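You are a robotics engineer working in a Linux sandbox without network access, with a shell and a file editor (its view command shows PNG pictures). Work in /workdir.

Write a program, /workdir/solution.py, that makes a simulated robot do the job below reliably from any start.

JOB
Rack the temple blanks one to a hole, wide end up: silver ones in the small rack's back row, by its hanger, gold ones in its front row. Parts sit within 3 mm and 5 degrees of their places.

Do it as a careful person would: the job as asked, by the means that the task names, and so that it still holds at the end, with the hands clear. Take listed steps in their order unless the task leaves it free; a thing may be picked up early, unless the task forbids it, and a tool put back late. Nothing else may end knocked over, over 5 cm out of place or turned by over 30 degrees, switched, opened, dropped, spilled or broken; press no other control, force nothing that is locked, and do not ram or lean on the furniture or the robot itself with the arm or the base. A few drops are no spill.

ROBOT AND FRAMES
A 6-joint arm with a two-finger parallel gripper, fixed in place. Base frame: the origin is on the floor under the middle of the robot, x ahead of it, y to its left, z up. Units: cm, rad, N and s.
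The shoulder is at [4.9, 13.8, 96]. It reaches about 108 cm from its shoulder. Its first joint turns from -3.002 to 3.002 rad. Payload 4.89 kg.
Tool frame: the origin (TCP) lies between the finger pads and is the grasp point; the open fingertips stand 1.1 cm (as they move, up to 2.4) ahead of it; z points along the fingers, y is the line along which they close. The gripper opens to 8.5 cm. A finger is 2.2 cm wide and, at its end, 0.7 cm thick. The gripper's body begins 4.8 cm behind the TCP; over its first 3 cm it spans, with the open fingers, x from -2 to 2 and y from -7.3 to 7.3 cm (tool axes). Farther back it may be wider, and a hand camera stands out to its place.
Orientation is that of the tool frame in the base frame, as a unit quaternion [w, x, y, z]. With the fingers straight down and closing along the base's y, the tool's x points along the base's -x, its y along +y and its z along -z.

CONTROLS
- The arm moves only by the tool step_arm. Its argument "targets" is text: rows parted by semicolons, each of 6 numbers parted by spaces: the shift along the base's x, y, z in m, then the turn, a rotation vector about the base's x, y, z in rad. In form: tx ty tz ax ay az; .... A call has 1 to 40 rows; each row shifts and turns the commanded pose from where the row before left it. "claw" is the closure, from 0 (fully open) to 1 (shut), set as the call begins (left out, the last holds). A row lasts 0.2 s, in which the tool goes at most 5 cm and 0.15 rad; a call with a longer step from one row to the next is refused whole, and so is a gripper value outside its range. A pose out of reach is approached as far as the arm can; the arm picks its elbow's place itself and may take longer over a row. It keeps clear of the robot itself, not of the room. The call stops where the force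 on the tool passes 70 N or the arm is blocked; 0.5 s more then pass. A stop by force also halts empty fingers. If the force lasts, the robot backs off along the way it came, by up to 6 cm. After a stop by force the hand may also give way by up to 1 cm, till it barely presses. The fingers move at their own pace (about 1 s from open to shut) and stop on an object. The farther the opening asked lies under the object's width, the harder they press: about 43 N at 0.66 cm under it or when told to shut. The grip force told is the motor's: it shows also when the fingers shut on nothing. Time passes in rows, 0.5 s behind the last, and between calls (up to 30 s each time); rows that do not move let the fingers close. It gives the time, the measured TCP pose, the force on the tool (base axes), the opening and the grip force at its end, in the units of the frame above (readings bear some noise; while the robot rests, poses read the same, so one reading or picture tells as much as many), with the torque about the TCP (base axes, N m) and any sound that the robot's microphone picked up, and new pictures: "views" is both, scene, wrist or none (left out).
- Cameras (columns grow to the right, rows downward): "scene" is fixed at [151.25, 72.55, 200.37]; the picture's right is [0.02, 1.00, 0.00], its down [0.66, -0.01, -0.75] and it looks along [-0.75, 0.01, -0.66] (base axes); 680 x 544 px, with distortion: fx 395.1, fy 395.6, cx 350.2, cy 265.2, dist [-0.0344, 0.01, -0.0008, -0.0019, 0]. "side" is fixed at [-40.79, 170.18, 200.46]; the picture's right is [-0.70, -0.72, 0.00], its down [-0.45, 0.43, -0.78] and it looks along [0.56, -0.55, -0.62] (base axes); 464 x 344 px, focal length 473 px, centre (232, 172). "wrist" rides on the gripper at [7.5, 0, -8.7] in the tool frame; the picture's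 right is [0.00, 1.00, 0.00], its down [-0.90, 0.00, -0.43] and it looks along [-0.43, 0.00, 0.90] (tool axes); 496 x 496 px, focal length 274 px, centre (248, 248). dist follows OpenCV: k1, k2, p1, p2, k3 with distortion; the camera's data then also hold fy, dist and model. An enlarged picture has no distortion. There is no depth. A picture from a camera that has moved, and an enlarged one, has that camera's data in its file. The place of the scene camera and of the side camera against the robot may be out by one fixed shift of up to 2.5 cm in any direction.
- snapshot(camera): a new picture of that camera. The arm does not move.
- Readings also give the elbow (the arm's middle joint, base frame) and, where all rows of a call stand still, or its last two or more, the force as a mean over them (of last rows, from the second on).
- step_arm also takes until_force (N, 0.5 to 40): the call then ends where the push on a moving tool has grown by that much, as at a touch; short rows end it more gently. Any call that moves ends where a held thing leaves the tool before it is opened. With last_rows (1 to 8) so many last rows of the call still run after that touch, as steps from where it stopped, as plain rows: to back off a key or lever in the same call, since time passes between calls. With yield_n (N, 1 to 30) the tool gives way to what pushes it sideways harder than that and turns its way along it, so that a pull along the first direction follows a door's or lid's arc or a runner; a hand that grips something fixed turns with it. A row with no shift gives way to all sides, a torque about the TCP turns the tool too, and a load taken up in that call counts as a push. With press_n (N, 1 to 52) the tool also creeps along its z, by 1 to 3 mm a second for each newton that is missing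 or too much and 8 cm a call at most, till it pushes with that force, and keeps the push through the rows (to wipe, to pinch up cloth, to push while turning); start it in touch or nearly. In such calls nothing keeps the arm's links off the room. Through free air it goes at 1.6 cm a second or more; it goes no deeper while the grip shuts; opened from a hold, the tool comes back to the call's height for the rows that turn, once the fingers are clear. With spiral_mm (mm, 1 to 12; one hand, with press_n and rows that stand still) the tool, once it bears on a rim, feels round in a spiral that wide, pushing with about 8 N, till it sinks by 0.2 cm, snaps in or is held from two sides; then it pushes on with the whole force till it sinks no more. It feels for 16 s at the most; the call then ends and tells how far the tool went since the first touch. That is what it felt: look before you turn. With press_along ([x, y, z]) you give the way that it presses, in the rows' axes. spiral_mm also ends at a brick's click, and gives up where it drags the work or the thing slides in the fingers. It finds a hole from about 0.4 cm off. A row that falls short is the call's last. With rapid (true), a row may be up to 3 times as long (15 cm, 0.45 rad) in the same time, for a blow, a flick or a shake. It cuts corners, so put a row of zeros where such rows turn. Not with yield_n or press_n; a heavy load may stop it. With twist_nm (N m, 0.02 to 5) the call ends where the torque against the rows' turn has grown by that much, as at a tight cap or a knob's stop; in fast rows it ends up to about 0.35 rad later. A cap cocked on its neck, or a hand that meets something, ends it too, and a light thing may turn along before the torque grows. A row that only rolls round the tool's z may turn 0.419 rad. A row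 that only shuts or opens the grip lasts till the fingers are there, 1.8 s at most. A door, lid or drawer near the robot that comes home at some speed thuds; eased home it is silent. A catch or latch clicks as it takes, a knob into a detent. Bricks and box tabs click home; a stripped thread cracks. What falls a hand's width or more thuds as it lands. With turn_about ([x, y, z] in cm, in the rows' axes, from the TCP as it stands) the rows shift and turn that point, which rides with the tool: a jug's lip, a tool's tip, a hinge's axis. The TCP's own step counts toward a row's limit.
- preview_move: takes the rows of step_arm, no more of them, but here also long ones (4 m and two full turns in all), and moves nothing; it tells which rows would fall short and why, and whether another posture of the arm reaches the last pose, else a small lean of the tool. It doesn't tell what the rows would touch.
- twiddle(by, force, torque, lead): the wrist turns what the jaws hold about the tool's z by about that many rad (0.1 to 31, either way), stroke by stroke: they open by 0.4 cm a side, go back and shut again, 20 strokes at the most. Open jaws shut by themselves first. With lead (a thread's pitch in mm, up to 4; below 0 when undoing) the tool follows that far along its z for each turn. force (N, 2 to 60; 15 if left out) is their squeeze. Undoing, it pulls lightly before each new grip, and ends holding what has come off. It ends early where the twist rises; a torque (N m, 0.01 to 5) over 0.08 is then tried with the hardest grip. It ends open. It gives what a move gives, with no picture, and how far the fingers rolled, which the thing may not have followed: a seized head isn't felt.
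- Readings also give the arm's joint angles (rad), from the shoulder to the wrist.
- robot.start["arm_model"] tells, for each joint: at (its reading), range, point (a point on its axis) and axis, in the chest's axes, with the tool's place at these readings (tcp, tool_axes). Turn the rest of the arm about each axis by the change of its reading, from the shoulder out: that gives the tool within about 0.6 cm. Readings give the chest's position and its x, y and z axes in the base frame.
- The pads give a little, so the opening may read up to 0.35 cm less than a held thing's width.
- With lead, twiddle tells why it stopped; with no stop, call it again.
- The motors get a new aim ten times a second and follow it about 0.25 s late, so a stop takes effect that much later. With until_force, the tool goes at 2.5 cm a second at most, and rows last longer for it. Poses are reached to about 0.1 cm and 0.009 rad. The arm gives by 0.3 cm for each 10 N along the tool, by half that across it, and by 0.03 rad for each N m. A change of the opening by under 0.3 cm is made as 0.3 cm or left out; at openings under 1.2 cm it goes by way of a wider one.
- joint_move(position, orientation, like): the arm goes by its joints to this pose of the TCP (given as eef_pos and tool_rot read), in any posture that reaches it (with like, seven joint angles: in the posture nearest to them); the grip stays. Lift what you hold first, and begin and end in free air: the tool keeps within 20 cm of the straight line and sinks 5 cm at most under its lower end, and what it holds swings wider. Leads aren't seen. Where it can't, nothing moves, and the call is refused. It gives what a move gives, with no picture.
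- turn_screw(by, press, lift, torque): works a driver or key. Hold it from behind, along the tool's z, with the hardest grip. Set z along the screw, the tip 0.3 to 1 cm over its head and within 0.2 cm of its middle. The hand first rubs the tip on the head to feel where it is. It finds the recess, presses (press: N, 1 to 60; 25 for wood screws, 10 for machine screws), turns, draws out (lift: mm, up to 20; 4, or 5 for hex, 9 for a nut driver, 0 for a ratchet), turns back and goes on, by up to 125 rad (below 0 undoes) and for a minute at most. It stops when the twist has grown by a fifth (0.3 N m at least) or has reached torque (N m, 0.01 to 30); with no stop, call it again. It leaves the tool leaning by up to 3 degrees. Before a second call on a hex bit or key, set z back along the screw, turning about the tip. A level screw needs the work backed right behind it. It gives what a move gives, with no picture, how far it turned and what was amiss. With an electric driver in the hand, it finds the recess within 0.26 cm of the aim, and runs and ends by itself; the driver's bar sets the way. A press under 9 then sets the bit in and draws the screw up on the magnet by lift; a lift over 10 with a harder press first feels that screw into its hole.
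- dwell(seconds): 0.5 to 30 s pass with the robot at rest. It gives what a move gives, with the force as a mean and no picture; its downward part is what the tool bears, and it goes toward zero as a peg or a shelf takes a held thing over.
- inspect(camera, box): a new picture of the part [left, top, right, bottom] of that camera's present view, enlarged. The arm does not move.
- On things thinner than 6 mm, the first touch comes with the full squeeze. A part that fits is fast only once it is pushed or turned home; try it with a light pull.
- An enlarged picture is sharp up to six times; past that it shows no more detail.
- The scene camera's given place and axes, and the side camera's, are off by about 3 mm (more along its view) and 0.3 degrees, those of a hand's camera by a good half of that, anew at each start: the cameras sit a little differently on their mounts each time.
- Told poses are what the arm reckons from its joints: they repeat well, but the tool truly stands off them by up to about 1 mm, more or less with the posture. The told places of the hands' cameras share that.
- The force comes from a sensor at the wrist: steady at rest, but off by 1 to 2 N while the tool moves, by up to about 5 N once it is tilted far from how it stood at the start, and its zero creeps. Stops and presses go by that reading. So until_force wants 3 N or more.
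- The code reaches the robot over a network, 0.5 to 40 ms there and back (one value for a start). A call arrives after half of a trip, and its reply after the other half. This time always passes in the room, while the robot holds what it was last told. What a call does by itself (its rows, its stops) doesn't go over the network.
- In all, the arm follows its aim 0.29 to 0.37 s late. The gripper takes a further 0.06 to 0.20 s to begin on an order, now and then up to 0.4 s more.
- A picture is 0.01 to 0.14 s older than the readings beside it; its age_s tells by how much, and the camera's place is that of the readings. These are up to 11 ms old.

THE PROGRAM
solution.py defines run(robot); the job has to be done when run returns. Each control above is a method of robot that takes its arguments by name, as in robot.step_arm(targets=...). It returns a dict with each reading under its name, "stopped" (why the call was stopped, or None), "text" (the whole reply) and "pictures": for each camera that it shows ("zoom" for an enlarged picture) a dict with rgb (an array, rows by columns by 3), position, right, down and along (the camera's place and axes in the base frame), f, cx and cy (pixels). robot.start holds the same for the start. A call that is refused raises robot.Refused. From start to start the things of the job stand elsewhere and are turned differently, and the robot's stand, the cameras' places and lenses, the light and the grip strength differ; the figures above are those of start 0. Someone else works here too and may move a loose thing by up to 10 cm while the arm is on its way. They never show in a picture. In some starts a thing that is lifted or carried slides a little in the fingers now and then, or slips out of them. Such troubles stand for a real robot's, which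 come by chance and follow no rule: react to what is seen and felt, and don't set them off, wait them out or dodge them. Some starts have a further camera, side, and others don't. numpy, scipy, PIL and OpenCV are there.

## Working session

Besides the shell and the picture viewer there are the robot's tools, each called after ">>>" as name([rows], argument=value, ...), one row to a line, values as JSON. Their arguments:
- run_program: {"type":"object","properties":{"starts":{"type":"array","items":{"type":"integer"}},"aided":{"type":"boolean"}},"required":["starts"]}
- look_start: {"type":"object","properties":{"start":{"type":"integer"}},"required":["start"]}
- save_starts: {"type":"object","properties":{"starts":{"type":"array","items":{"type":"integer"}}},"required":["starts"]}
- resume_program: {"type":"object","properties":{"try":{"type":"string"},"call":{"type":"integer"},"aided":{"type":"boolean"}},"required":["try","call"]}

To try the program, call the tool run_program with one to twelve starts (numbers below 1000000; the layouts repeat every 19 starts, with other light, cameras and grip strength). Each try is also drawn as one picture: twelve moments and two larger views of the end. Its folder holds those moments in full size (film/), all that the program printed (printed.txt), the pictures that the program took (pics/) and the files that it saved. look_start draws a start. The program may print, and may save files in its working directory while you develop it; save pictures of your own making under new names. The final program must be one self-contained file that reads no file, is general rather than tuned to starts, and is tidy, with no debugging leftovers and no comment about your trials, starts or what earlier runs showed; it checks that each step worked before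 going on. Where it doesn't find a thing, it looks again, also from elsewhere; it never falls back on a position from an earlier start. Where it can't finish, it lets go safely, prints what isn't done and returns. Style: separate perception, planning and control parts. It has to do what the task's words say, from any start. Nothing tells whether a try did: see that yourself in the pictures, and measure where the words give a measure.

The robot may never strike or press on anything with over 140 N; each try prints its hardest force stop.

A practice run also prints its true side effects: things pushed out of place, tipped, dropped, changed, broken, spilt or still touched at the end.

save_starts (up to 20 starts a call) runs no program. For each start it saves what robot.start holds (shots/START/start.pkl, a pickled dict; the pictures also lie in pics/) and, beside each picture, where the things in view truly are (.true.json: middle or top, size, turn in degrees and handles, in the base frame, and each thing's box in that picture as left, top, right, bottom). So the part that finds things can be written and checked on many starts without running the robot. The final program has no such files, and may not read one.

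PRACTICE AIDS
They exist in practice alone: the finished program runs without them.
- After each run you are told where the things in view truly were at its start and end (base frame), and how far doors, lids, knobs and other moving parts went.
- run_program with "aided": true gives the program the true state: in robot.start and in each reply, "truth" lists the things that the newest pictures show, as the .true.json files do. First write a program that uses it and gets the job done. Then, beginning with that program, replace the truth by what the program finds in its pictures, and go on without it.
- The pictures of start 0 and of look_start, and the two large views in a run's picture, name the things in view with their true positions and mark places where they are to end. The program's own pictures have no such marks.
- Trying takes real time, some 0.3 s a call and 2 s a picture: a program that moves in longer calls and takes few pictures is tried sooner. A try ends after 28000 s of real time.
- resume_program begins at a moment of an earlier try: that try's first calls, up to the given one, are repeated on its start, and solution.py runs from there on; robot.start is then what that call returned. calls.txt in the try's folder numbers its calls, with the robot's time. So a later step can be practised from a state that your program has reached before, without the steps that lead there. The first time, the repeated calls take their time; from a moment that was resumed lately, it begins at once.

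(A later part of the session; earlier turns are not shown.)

View /workdir/tmp/a.png

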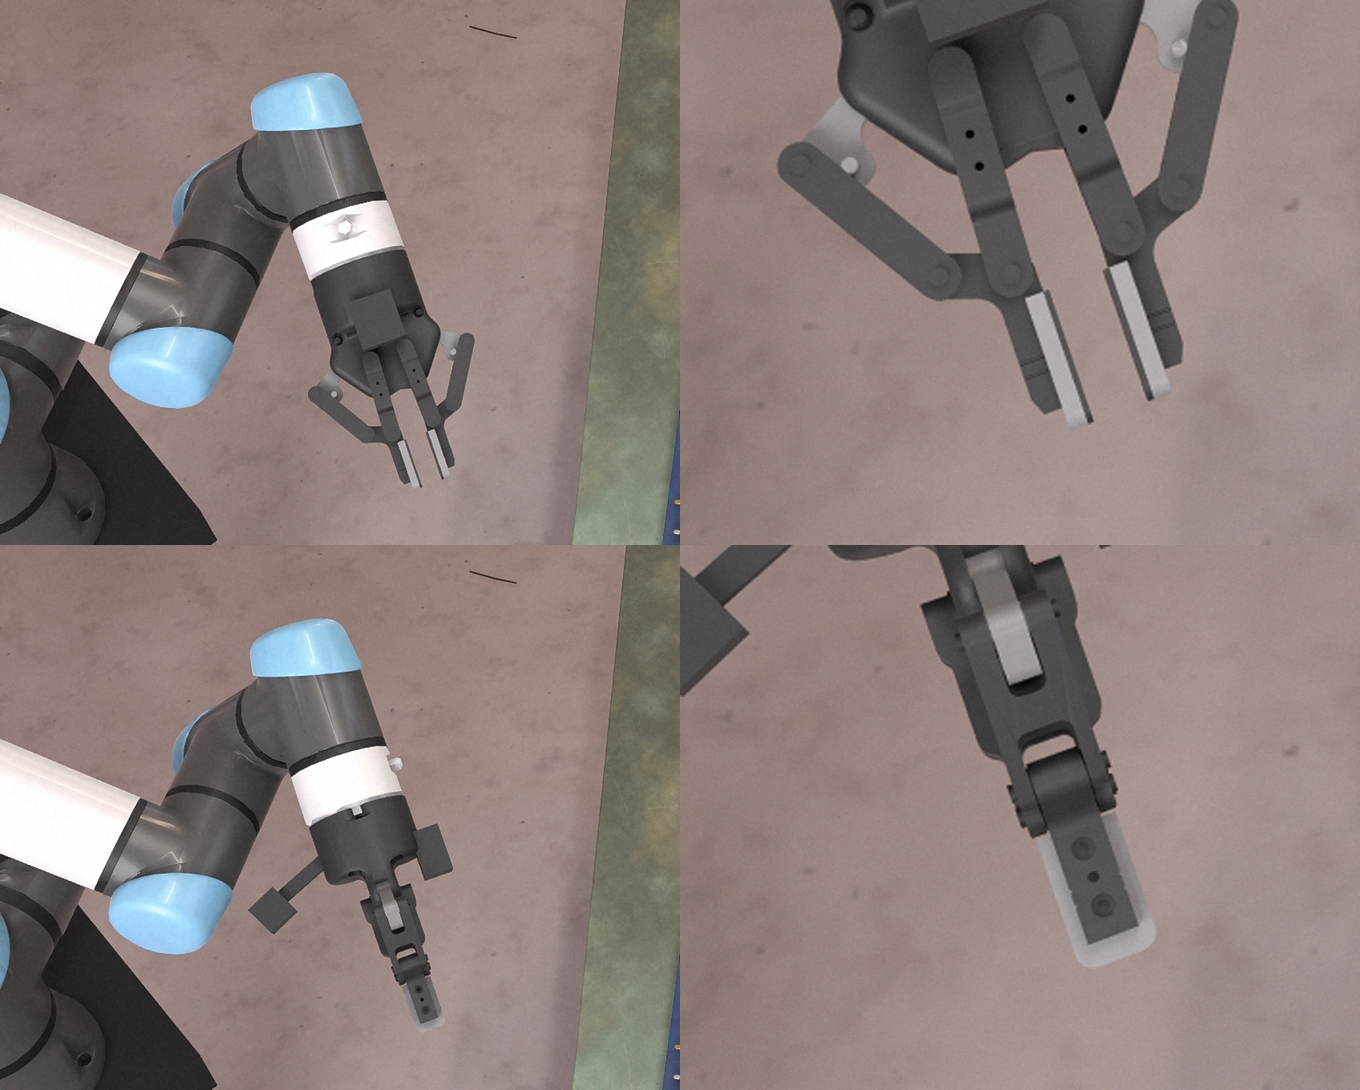

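```bash
cd /workdir; ls; cat solution.py; cat dev.py; cat kin.py
```

```text
calib.py
calib2.py
dev.py
kin.py
mont.py
pics
runs
shots
solution.py
start0
tmp
import numpy as np
from scipy.spatial.transform import Rotation as Rot
np.set_printoptions(precision=3,suppress=True,linewidth=200)
Z=np.array([0,0,1.])
def pose(r):
    w,x,y,z=r['tool_rot']
    return np.array(r['eef_pos'],float), Rot.from_quat([x,y,z,w]).as_matrix()
class H:
    def __init__(s,robot): s.robot=robot; s.r=robot.start
    def go(s,p,R,claw=None,views=None,v=4.5,still=2,tag='',**kw):
        p0,R0=pose(s.r)
        d=np.array(p)-p0; rv=Rot.from_matrix(R@R0.T).as_rotvec()
        n=int(max(np.linalg.norm(d)/v,np.linalg.norm(rv)/0.14))+1
        row=' '.join('%.6f'%v for v in list(d/n/100)+list(rv/n))
        if claw is not None: kw['claw']=claw
        if views: kw['views']=views
        s.r=s.robot.step_arm(targets=';'.join([row]*n+['0 0 0 0 0 0']*still),**kw)
        p1,R1=pose(s.r)
        print(tag,s.r['time'],'at',p1,'err',p1-p,np.degrees(Rot.from_matrix(R1@R.T).as_rotvec()),'F',s.r['contact_force'],'w',s.r['width'],s.r['gripper_force'],s.r['stopped'],s.r['joint angles'])
        return s.r
    def zoom_at(s,P,half=50):
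        c=s.robot.start['pictures']['scene']; q=P-c['position']
        u=c['cx']+c['f']*(q@c['right'])/(q@c['along']); v=c['cy']+c['f']*(q@c['down'])/(q@c['along'])
        s.robot.inspect(camera='scene',box=[int(u-half*1.25),int(v-half),int(u+half*1.25),int(v+half)])
def frame(z,x): return np.stack([x,np.cross(z,x),z],1)

def look(cam_pos,target,xdir):
    a=np.array(target,float)-cam_pos; a/=np.linalg.norm(a)
    dn=np.array(xdir,float); dn=dn-a*(dn@a); dn/=np.linalg.norm(dn)
    Cw=np.stack([np.cross(dn,a),dn,a],1)
    Ct=np.array([[0,1,0],[-0.9029,0,-0.4298],[-0.4298,0,0.9029]]).T
    R=Cw@Ct.T
    return np.array(cam_pos)-R@np.array([7.5,0,-8.85]),R

import cv2
def boards(c):
    X,Y=np.meshgrid(np.arange(0,115,.5),np.arange(-10,105,.5))
    q=np.dstack([X,Y,X*0+77])-c['position']; z=q@c['along']
    im=cv2.remap(c['rgb'],(c['cx']+c['f']*(q@c['right'])/z).astype(np.float32),(c['cy']+c['f']*(q@c['down'])/z).astype(np.float32),cv2.INTER_LINEAR).astype(np.float32)+8
    m=((im[...,2]>1.35*im[...,0])&(im[...,2]>1.2*im[...,1])&(np.hypot(X,Y)<110)&(np.hypot(X,Y)>40)).astype(np.float32)
    m=cv2.GaussianBlur(m,(0,0),8); out=[]
    for k in range(2):
        j=np.unravel_index(m.argmax(),m.shape); out.append(np.array([X[j],Y[j],78])); m[np.hypot(X-X[j],Y-Y[j])<22]=0
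    return sorted(out,key=lambda p:-p[1])
def run(robot):
    h=H(robot)
    c=robot.start['pictures']['scene']
    B=boards(c); print(B)
    mid=(B[0]+B[1])/2; l=B[0]-B[1]; l/=np.linalg.norm(l); f=np.cross(l,Z)
    p0,R0=pose(h.r)
    if c['f']<322:
        P=np.array([45,25,112.]); v=P-c['position']; v/=np.linalg.norm(v)
        z=-Z+v*(v@Z); z/=np.linalg.norm(z)
        for x in (v if v[0]<0 else -v,np.cross(v,z) if np.cross(v,z)[0]<0 else -np.cross(v,z)):
            h.go(P,frame(z,x),claw=1-1.5/8.5); h.zoom_at(P-z*15,55); h.zoom_at(P-z*2,20)
    p,R=look(mid-f*22+Z*44,mid,f); h.go(p,R,claw=0,views='wrist')
    for b in B:
        rad=b*[1,1,0]; rad/=np.linalg.norm(rad)
        p,R=look(b-rad*14+Z*20,b,rad)
        h.go(p*[1,1,0]+Z*104-f*8,R)
        h.go(p,R,views='wrist')
        robot.inspect(camera='wrist',box=[88,88,408,408])
        print(h.r['truth'])
        h.go(p*[1,1,0]+Z*104-f*8,R)
import json, numpy as np, cv2, pickle
from PIL import Image
def load(path):
    path=path.replace('.png','')
    c=json.load(open(path+'.json'))
    for k in ('position','right','down','along'): c[k]=np.array(c[k],float)
    if 'dist' in c: c['dist']=np.array(c['dist'],float)
    c['rgb']=np.array(Image.open(path+'.png').convert('RGB'))
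    return c
def ray(c,u,v):
    d=c['along']+c['right']*(u-c['cx'])/c['f']+c['down']*(v-c['cy'])/c.get('fy',c['f'])
    return d/np.linalg.norm(d)
def onz(c,u,v,z):
    d=ray(c,u,v); return c['position']+d*(z-c['position'][2])/d[2]
def tri(obs):
    A=np.zeros((3,3));b=np.zeros(3)
    for c,u,v in obs:
        d=ray(c,u,v);M=np.eye(3)-np.outer(d,d);A+=M;b+=M@c['position']
    return np.linalg.solve(A,b)
def proj(c,P):
    q=np.asarray(P,float)-c['position']; z=q@c['along']
    return np.stack([c['cx']+c['f']*(q@c['right'])/z,c['cy']+c.get('fy',c['f'])*(q@c['down'])/z],-1)
def ortho(c,o,ex,ey,xr,yr,s):
    xs=np.arange(xr[0],xr[1],1/s); ys=np.arange(yr[0],yr[1],1/s)
    X,Y=np.meshgrid(xs,ys)
    P=np.asarray(o)+X[...,None]*np.asarray(ex)+Y[...,None]*np.asarray(ey)
    uv=proj(c,P).astype(np.float32)-0.5
    return cv2.remap(c['rgb'],uv[...,0],uv[...,1],cv2.INTER_CUBIC)
import numpy as np, pickle
from scipy.spatial.transform import Rotation as Rot
class Arm:
    def __init__(s,start):
        m=start['arm_model']; s.idx=[0,1,3,4,5,6]
        s.q0=np.array(m['at'])[s.idx]; s.rng=np.array(m['range'])[s.idx]
        s.c=np.array(start['chest position'])
        s.pt=np.array(m['point'])[s.idx]+s.c; s.ax=np.array(m['axis'])[s.idx]; s.ax/=np.linalg.norm(s.ax,axis=1)[:,None]
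        s.tcp=np.array(m['tcp'])+s.c; s.R=np.array(m['tool_axes']).T
    def fk(s,q):
        R=np.eye(3);t=np.zeros(3);P=[];A=[]
        for i in range(6):
            P.append(R@s.pt[i]+t);A.append(R@s.ax[i])
            Ri=Rot.from_rotvec(s.ax[i]*(q[i]-s.q0[i])).as_matrix()
            t=t+R@(s.pt[i]-Ri@s.pt[i]);R=R@Ri
        return R@s.tcp+t,R@s.R,np.array(P),np.array(A)
    def ik(s,p,R,q):
        q=np.array(q,float)
        for it in range(80):
            t,Rt,P,A=s.fk(q)
            e=np.r_[p-t,30*Rot.from_matrix(R@Rt.T).as_rotvec()]
            if np.linalg.norm(e)<0.01: return q,True
            J=np.vstack([np.cross(A,t-P).T,30*A.T])
            dq=J.T@np.linalg.solve(J@J.T+0.5*np.eye(6),e)
            dq*=min(1,0.4/np.abs(dq).max())
            q=np.clip(q+dq,s.rng[:,0],s.rng[:,1])
        return q,False
```

```bash
cd /workdir; cat calib.py; cat calib2.py; cat mont.py; ls runs; ls runs/006_start1/pics; cat runs/006_start1/calls.txt
```

```text
from dev import *
import glob,sys
from scipy.optimize import least_squares
from scipy.spatial.transform import Rotation as Rot
np.set_printoptions(precision=3,suppress=True,linewidth=200)
f=np.array([1,1,0])/2**.5;l=np.array([-1,1,0])/2**.5;Z=np.array([0,0,1.])
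S=25
def holes(p=1.6,q=1.386,st=0.4):
    return np.array([[(k-3)*p+(st if r%2==0 else -st),(r-2)*q] for r in range(5) for k in range(7)])
def detect(c,o,z,H,rad=0.47,win=0.6):
    im=ortho(c,o+Z*z,l,f,(-8,8),(-5,5),S).astype(np.float32)
    L=np.log(cv2.GaussianBlur(im,(0,0),0.7)+8)
    med=np.log(cv2.medianBlur(im.astype(np.uint8),2*int(1.1*S)+1).astype(np.float32)+8)
    D=np.clip(np.linalg.norm(L-med,axis=2)/0.35,0,1)
    n=int(0.75*S); yy,xx=np.mgrid[-n:n+1,-n:n+1]; rr=np.hypot(xx,yy)/S
    a=np.clip((rad-rr)*S+.5,0,1)*np.clip((rr-rad+0.2)*S+.5,0,1); b=np.clip((rr-rad)*S+.5,0,1)*np.clip((rad+0.2-rr)*S+.5,0,1)
    Rsp=cv2.filter2D(D,-1,(a/a.sum()-b/b.sum()).astype(np.float32))
    out=[];w=int(win*S)
    for i,h in enumerate(H):
        x,y=int(round((h[0]+8)*S)),int(round((h[1]+5)*S))
        sub=Rsp[y-w:y+w+1,x-w:x+w+1]; j,k=np.unravel_index(sub.argmax(),sub.shape)
        if 0<j<2*w and 0<k<2*w and sub[j,k]>0.3:
            dx=0.5*(sub[j,k-1]-sub[j,k+1])/(sub[j,k-1]+sub[j,k+1]-2*sub[j,k]); dy=0.5*(sub[j-1,k]-sub[j+1,k])/(sub[j-1,k]+sub[j+1,k]-2*sub[j,k])
            P=o+Z*z+l*((x-w+k+dx)/S-8)+f*((y-w+j+dy)/S-5)
            out.append((i,proj(c,P),sub[j,k]))
    return out,im,D
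if __name__=='__main__':
    o=np.array([60.6,50.7,0])-0.55*f
    cs=[load(p) for p in sorted(glob.glob('runs/005_start7/pics/*zoom.png'))[:7]]
    obs=[];vis=[]
    for n,c in enumerate(cs):
        d,im,D=detect(c,o,83.2,holes()); obs+=[(n,i,uv,0) for i,uv,s in d]; print(n,len(d),np.mean([s for _,_,s in d]),[round(np.mean([s for _,_,s in detect(c,o,83.2,holes(),r)[0]]),2) for r in (0.38,0.41,0.44,0.47,0.5)])
        vis.append(np.vstack([np.clip(im*2,0,255).astype(np.uint8),np.dstack([D*255]*3).astype(np.uint8)]))
    for n in (3,4,5,6):
        d,im,D=detect(cs[n],o,79.3,holes()[:(14 if n==4 else 7)],win=0.5); obs+=[(n,i,uv,1) for i,uv,s in d]; print(len(d))
    Image.fromarray(np.vstack([np.hstack(vis[:4]),np.hstack(vis[3:7])])).save('tmp/a.png')
    def res(x):
        H=holes(*x[4:7]); ca,sa=np.cos(x[3]),np.sin(x[3]); r=[]
        for n,i,uv,low in obs:
            c=dict(cs[n]); C=np.stack([c['right'],c['down'],c['along']],1); c['position']=c['position']+C@x[7:10]; C=C@Rot.from_rotvec(x[10:13]).as_matrix(); c['right'],c['down'],c['along']=C.T
            P=o+Z*(x[13] if low else x[2])+l*(x[0]+ca*H[i,0]-sa*H[i,1])+f*(x[1]+sa*H[i,0]+ca*H[i,1])
            r+=list(proj(c,P)-uv)
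        return np.r_[r,x[7:10]/0.17,x[10:13]/0.003]
    s=least_squares(res,[0,0,83.2,0,1.62,1.39,.405,0,0,0,0,0,0,79],loss='soft_l1',f_scale=0.5)
    print(s.x,np.median(np.abs(s.fun)))
    R=s.fun[:-6].reshape(-1,2); N=np.array([o_[0] for o_ in obs])
    for n in range(7): print(n,np.median(R[N==n],0),R[N==n].std(0))
from calib import *
o=np.array([60.6,50.7,0])-0.55*f
def one(c,o,z=83.2,H=holes()):
    d,im,D=detect(c,o,z,H)
    idx=[i for i,_,_ in d]; uv=np.array([u for _,u,_ in d])
    def res(x,tilt):
        ca,sa=np.cos(x[3]),np.sin(x[3]); h=H[idx]
        P=o+Z*x[2]+np.outer(x[0]+ca*h[:,0]-sa*h[:,1],l)+np.outer(x[1]+sa*h[:,0]+ca*h[:,1],f)+tilt*np.outer(x[4]*h[:,0]+x[5]*h[:,1],Z)
        return (proj(c,P)-uv).ravel()
    a=least_squares(res,[0,0,z,0,0,0],args=(0,),loss='soft_l1',f_scale=0.5);b=least_squares(res,[0,0,z,0,0,0],args=(1,),loss='soft_l1',f_scale=0.5)
    print(len(d),a.x[:4],round(a.fun.std(),2),b.x,round(b.fun.std(),2))
for p in sorted(glob.glob('runs/005_start7/pics/*zoom.png'))[:7]: one(load(p),o)
print()
for n in ('001','018','031'): one(load(f'runs/004_start7/pics/{n}_wrist'),o)
print()
for n in ('006_zoom','008_zoom','004_wrist','007_wrist'): one(load(f'runs/003_start0/pics/{n}'),np.array([78.3,47.2,0])-0.55*f)
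print('lower')
one(load(sorted(glob.glob('runs/005_start7/pics/*zoom.png'))[4]),o,79.3,holes()[:21])
one(load(sorted(glob.glob('runs/005_start7/pics/*zoom.png'))[7]),o+0.3*f,79.5,holes()[:21])
import sys
from PIL import Image
out=sys.argv[1]; cols=int(sys.argv[2]); ims=[Image.open(f).convert('RGB') for f in sys.argv[3:]]
w=max(i.size[0] for i in ims); h=max(i.size[1] for i in ims)
W=Image.new('RGB',(w*cols,h*((len(ims)+cols-1)//cols)))
for j,im in enumerate(ims): W.paste(im,((j%cols)*w,(j//cols)*h))
W.save(out)
002_start1
003_start0
004_start7
005_start7
006_start1
006_start13
006_start15
006_start17
006_start2
006_start9
000_scene.json
000_scene.png
000_side.json
000_side.png
000_wrist.json
000_wrist.png
001_wrist.json
001_wrist.png
004_wrist.json
004_wrist.png
005_zoom.json
005_zoom.png
009_wrist.json
009_wrist.png
010_zoom.json
010_zoom.png
1 2.8 s step_arm
2 5.1 s step_arm
3 7.0 s step_arm
4 7.0 s inspect
5 9.0 s step_arm
6 12.1 s step_arm
7 14.0 s step_arm
8 14.0 s inspect
9 16.0 s step_arm
```

```bash
cd /workdir; python mont.py tmp/a.png 3 runs/006_start{1,2,9,13,15,17}/pics/001_wrist.png; python mont.py tmp/b.png 4 runs/006_start{1,2,9,13,15,17}/pics/{004,009}_wrist.png 2>&1 | tail -1; ls runs/006_start2/pics; cat runs/006_start1/printed.txt | cut -c1-1500
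```

```text
FileNotFoundError: [Errno 2] No such file or directory: 'runs/006_start2/pics/004_wrist.png'
000_scene.json
000_scene.png
000_side.json
000_side.png
000_wrist.json
000_wrist.png
002_zoom.json
002_zoom.png
003_zoom.json
003_zoom.png
006_zoom.json
006_zoom.png
007_zoom.json
007_zoom.png
008_wrist.json
008_wrist.png
010_wrist.json
010_wrist.png
012_zoom.json
012_zoom.png
015_wrist.json
015_wrist.png
017_zoom.json
017_zoom.png
[array([46. , 74.5, 78. ]), array([79.5, 45.5, 78. ])]
 2.8 at [ 53.31  49.17 113.32] err [-0.061  0.005  0.023] [-0.145  0.035  0.063] F [-0.4, -0.1, -0.3] w 8.52 0.1 None [0.606, 0.421, 0.0, 1.086, 1.524, 1.569, -0.253]
 5.1 at [ 38.08  64.1  104.  ] err [0.015 0.02  0.   ] [ 0.118  0.151 -0.07 ] F [0.0, -0.6, -0.5] w 8.52 0.1 None [0.911, 0.442, 0.0, 1.342, 1.948, 1.55, -0.103]
 7.0 at [43.37 70.07 90.5 ] err [ 0.069 -0.059 -0.015] [ 0.185 -0.204 -0.092] F [-0.6, -0.7, 0.1] w 8.52 0.1 None [0.906, 0.724, 0.0, 1.244, 2.138, 1.553, -0.108]
[{'name': 'silver temple blank', 'centre': [34.5, 79.9, 78.1], 'size': [0.8, 0.3, 10.4], 'yaw': -27.0, 'tilt': 90, 'foot_top_z': [77.9, 78.2]}, {'name': 'gold temple blank', 'centre': [36.9, 78.4, 78.1], 'size': [0.8, 0.3, 10.4], 'yaw': -23.0, 'tilt': 90, 'foot_top_z': [77.9, 78.2]}, {'name': 'gold temple blank', 'centre': [40.1, 77.0, 78.1], 'size': [0.8, 0.3, 10.4], 'yaw': -27.0, 'tilt': 90, 'foot_top_z': [77.9, 78.2]}, {'name': 'silver temple blank', 'centre': [42.9, 75.9, 78.1], 'size': [0.8, 0.3, 10.4], 'yaw': -25.0, 'tilt': 90, 'foot_top_z': [77.9, 78.2]}, {'name': 'gold temple blank', 'centre': [45.7, 74.2, 78.1], 'size': [0.8, 0.3, 10.4], 'yaw': -25.0, 'tilt': 90, 'foot_top_z': [77.9, 78.2]}, {'name': 'silver temple blank', 'centre': [48.9, 73.0, 78.1], 'size': [0.8, 0.3, 10.4], 'yaw': -27.0, 'tilt':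 90, 'foot_top_z': [77.9, 78.2]}, {'name': 'silver temple blank', 'centre': [51.4, 71.7, 78.1], 'size': [0.8, 0.3, 10.4], 'yaw': -23.0, 'tilt': 90, 'foot_top_z': [77.9, 78.2]}, {'name': 'gold temple blank', 'centre': [72.3, 53.2, 78.1], 'size': [0.8, 0.3, 10.4], 'yaw': -48.0, 'tilt': 90, 'foot_top_z': [77.9, 78.2]}, {'name': 'silver temple blank', 'centre': [74.3, 50.3, 78.1], 'size': [0.8, 0.3, 10.4], 'yaw': -51.0, 'tilt': 90, 'foot_top_z': [77.9, 78.2]}, {'name': 'gold temple blank', 'centre': [76.4, 48.0, 78.1], 'size': [0.8, 0.3, 10.4], 'yaw': -50.0, 'tilt': 90, 'foot_top_z': [77.9, 78.2]}, {'name': 'silver temple blank', 'centre': [78.5, 45.8, 78.1], 'size': [0.8, 0.3
 9.0 at [ 38.05  64.1  104.02] err [-0.015  0.02   0.02 ] [-0.281 -0.071 -0.103] F [-0.2, 0.0, -0.6] w 8.52 0.1 None [0.915, 0.442, 0.0, 1.337, 1.944, 1.557, -0.101]
 12.1 at [ 69.79  36.95 104.06] err [-0.015  0.05   0.06 ] [0.393 0.143 0.025] F [-0.8, -0.1, -0.2] w 8.52 0.0 None [0.33, 0.49, 0.0, 1.265, 1.918, 1.532, -0.188]
 14.0 at [75.07 42.93 90.45] err [ 0.029 -0.018 -0.065] [-0.029 -0.087  0.096] F [-0.7, -0.5, 0.1] w 8.52 0.1 None [0.384, 0.77, 0.0, 1.161, 2.096, 1.55, -0.136]
[{'name': 'silver temple blank', 'centre': [34.5, 79.9, 78.1], 'size': [0.8, 0.3, 10.4], 'yaw': -27.0, 'tilt': 90, 'foot_top_z': [77.9, 78.2]}, {'name': 'gold temple blank', 'centre': [36.9, 78.4, 78.1], 'size': [0.8, 0.3, 10.4], 'yaw': -23.0, 'tilt': 90, 'foot_top_z': [77.9, 78.2]}, {'name': 'gold temple blank', 'centre': [40.1, 77.0, 78.1], 'size': [0.8, 0.3, 10.4], 'yaw': -27.0, 'tilt': 90, 'foot_top_z': [77.9, 78.2]}, {'name': 'silver temple blank', 'centre': [42.9, 75.9, 78.1], 'size': [0.8, 0.3, 10.4], 'yaw': -25.0, 'tilt': 90, 'foot_top_z': [77.9, 78.2]}, {'name': 'gold temple blank', 'centre': [45.7, 74.2, 78.1],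 'size': [0.8, 0.3, 10.4], 'yaw': -25.0, 'tilt': 90, 'foot_top_z': [77.9, 78.2]}, {'name': 'silver temple blank', 'centre': [48.9, 73.0, 78.1], 'size': [0.8, 0.3, 10.4], 'yaw': -27.0, 'tilt': 90, 'foot_top_z': [77.9, 78.2]}, {'name': 'silver temple blank', 'centre': [51.4, 71.7, 78.1], 'size': [0.8, 0.3, 10.4], 'yaw': -23.0, 'tilt': 90, 'foot_top_z': [77.9, 78.2]}, {'name': 'gold temple blank', 'centre': [72.3, 53.2, 78.1], 'size': [0.8, 0.3, 10.4], 'yaw': -48.0, 'tilt': 90, 'foot_top_z': [77.9, 78.2]}, {'name': 'silver temple blank', 'centre': [74.3, 50.3, 78.1], 'size': [0.8, 0.3, 10.4], 'yaw': -51.0, 'tilt': 90, 'foot_top_z': [77.9, 78.2]}, {'name': 'gold temple blank', 'centre': [76.4, 48.0, 78.1], 'size': [0.8, 0.3, 10.4], 'yaw': -50.0, 'tilt': 90, 'foot_top_z': [77.9, 78.2]}, {'name': 'silver temple blank', 'centre': [78.5, 45.8, 78.1], 'size': [0.8, 0.3
 16.0 at [ 69.75  36.88 104.  ] err [-0.055 -0.02   0.   ] [-0.029 -0.087  0.096] F [-0.2, -0.2, -0.4] w 8.52 0.1 None [0.332, 0.489, 0.0, 1.269, 1.922, 1.541, -0.187]Traceback (most recent call last):
  File "/workdir/mont.py", line 3, in <module>
    out=sys.argv[1]; cols=int(sys.argv[2]); ims=[Image.open(f).convert('RGB') for f in sys.argv[3:]]
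                                                 ~~~~~~~~~~^^^
    fp = builtins.open(filename, "rb")
FileNotFoundError: [Errno 2] No such file or directory: 'runs/006_start2/pics/001_wrist.png'
```

View /workdir/start0/pics/000_scene.png

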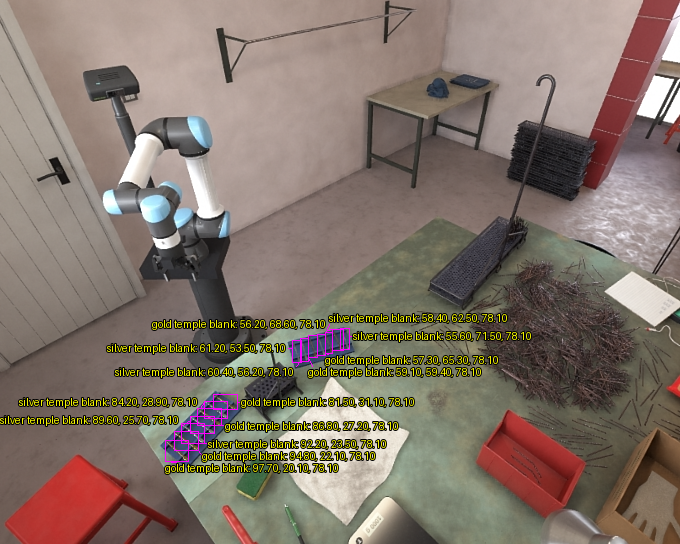

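```bash
cd /workdir; python mont.py tmp/a.png 3 $(for s in 1 2 9 13 15 17; do ls runs/006_start$s/pics/*_wrist.png | sed -n 2p; done); python mont.py tmp/b.png 4 $(for s in 1 2 9 13 15 17; do ls runs/006_start$s/pics/*_wrist.png | sed -n 3,4p; done)
```

```text
(no output)
```

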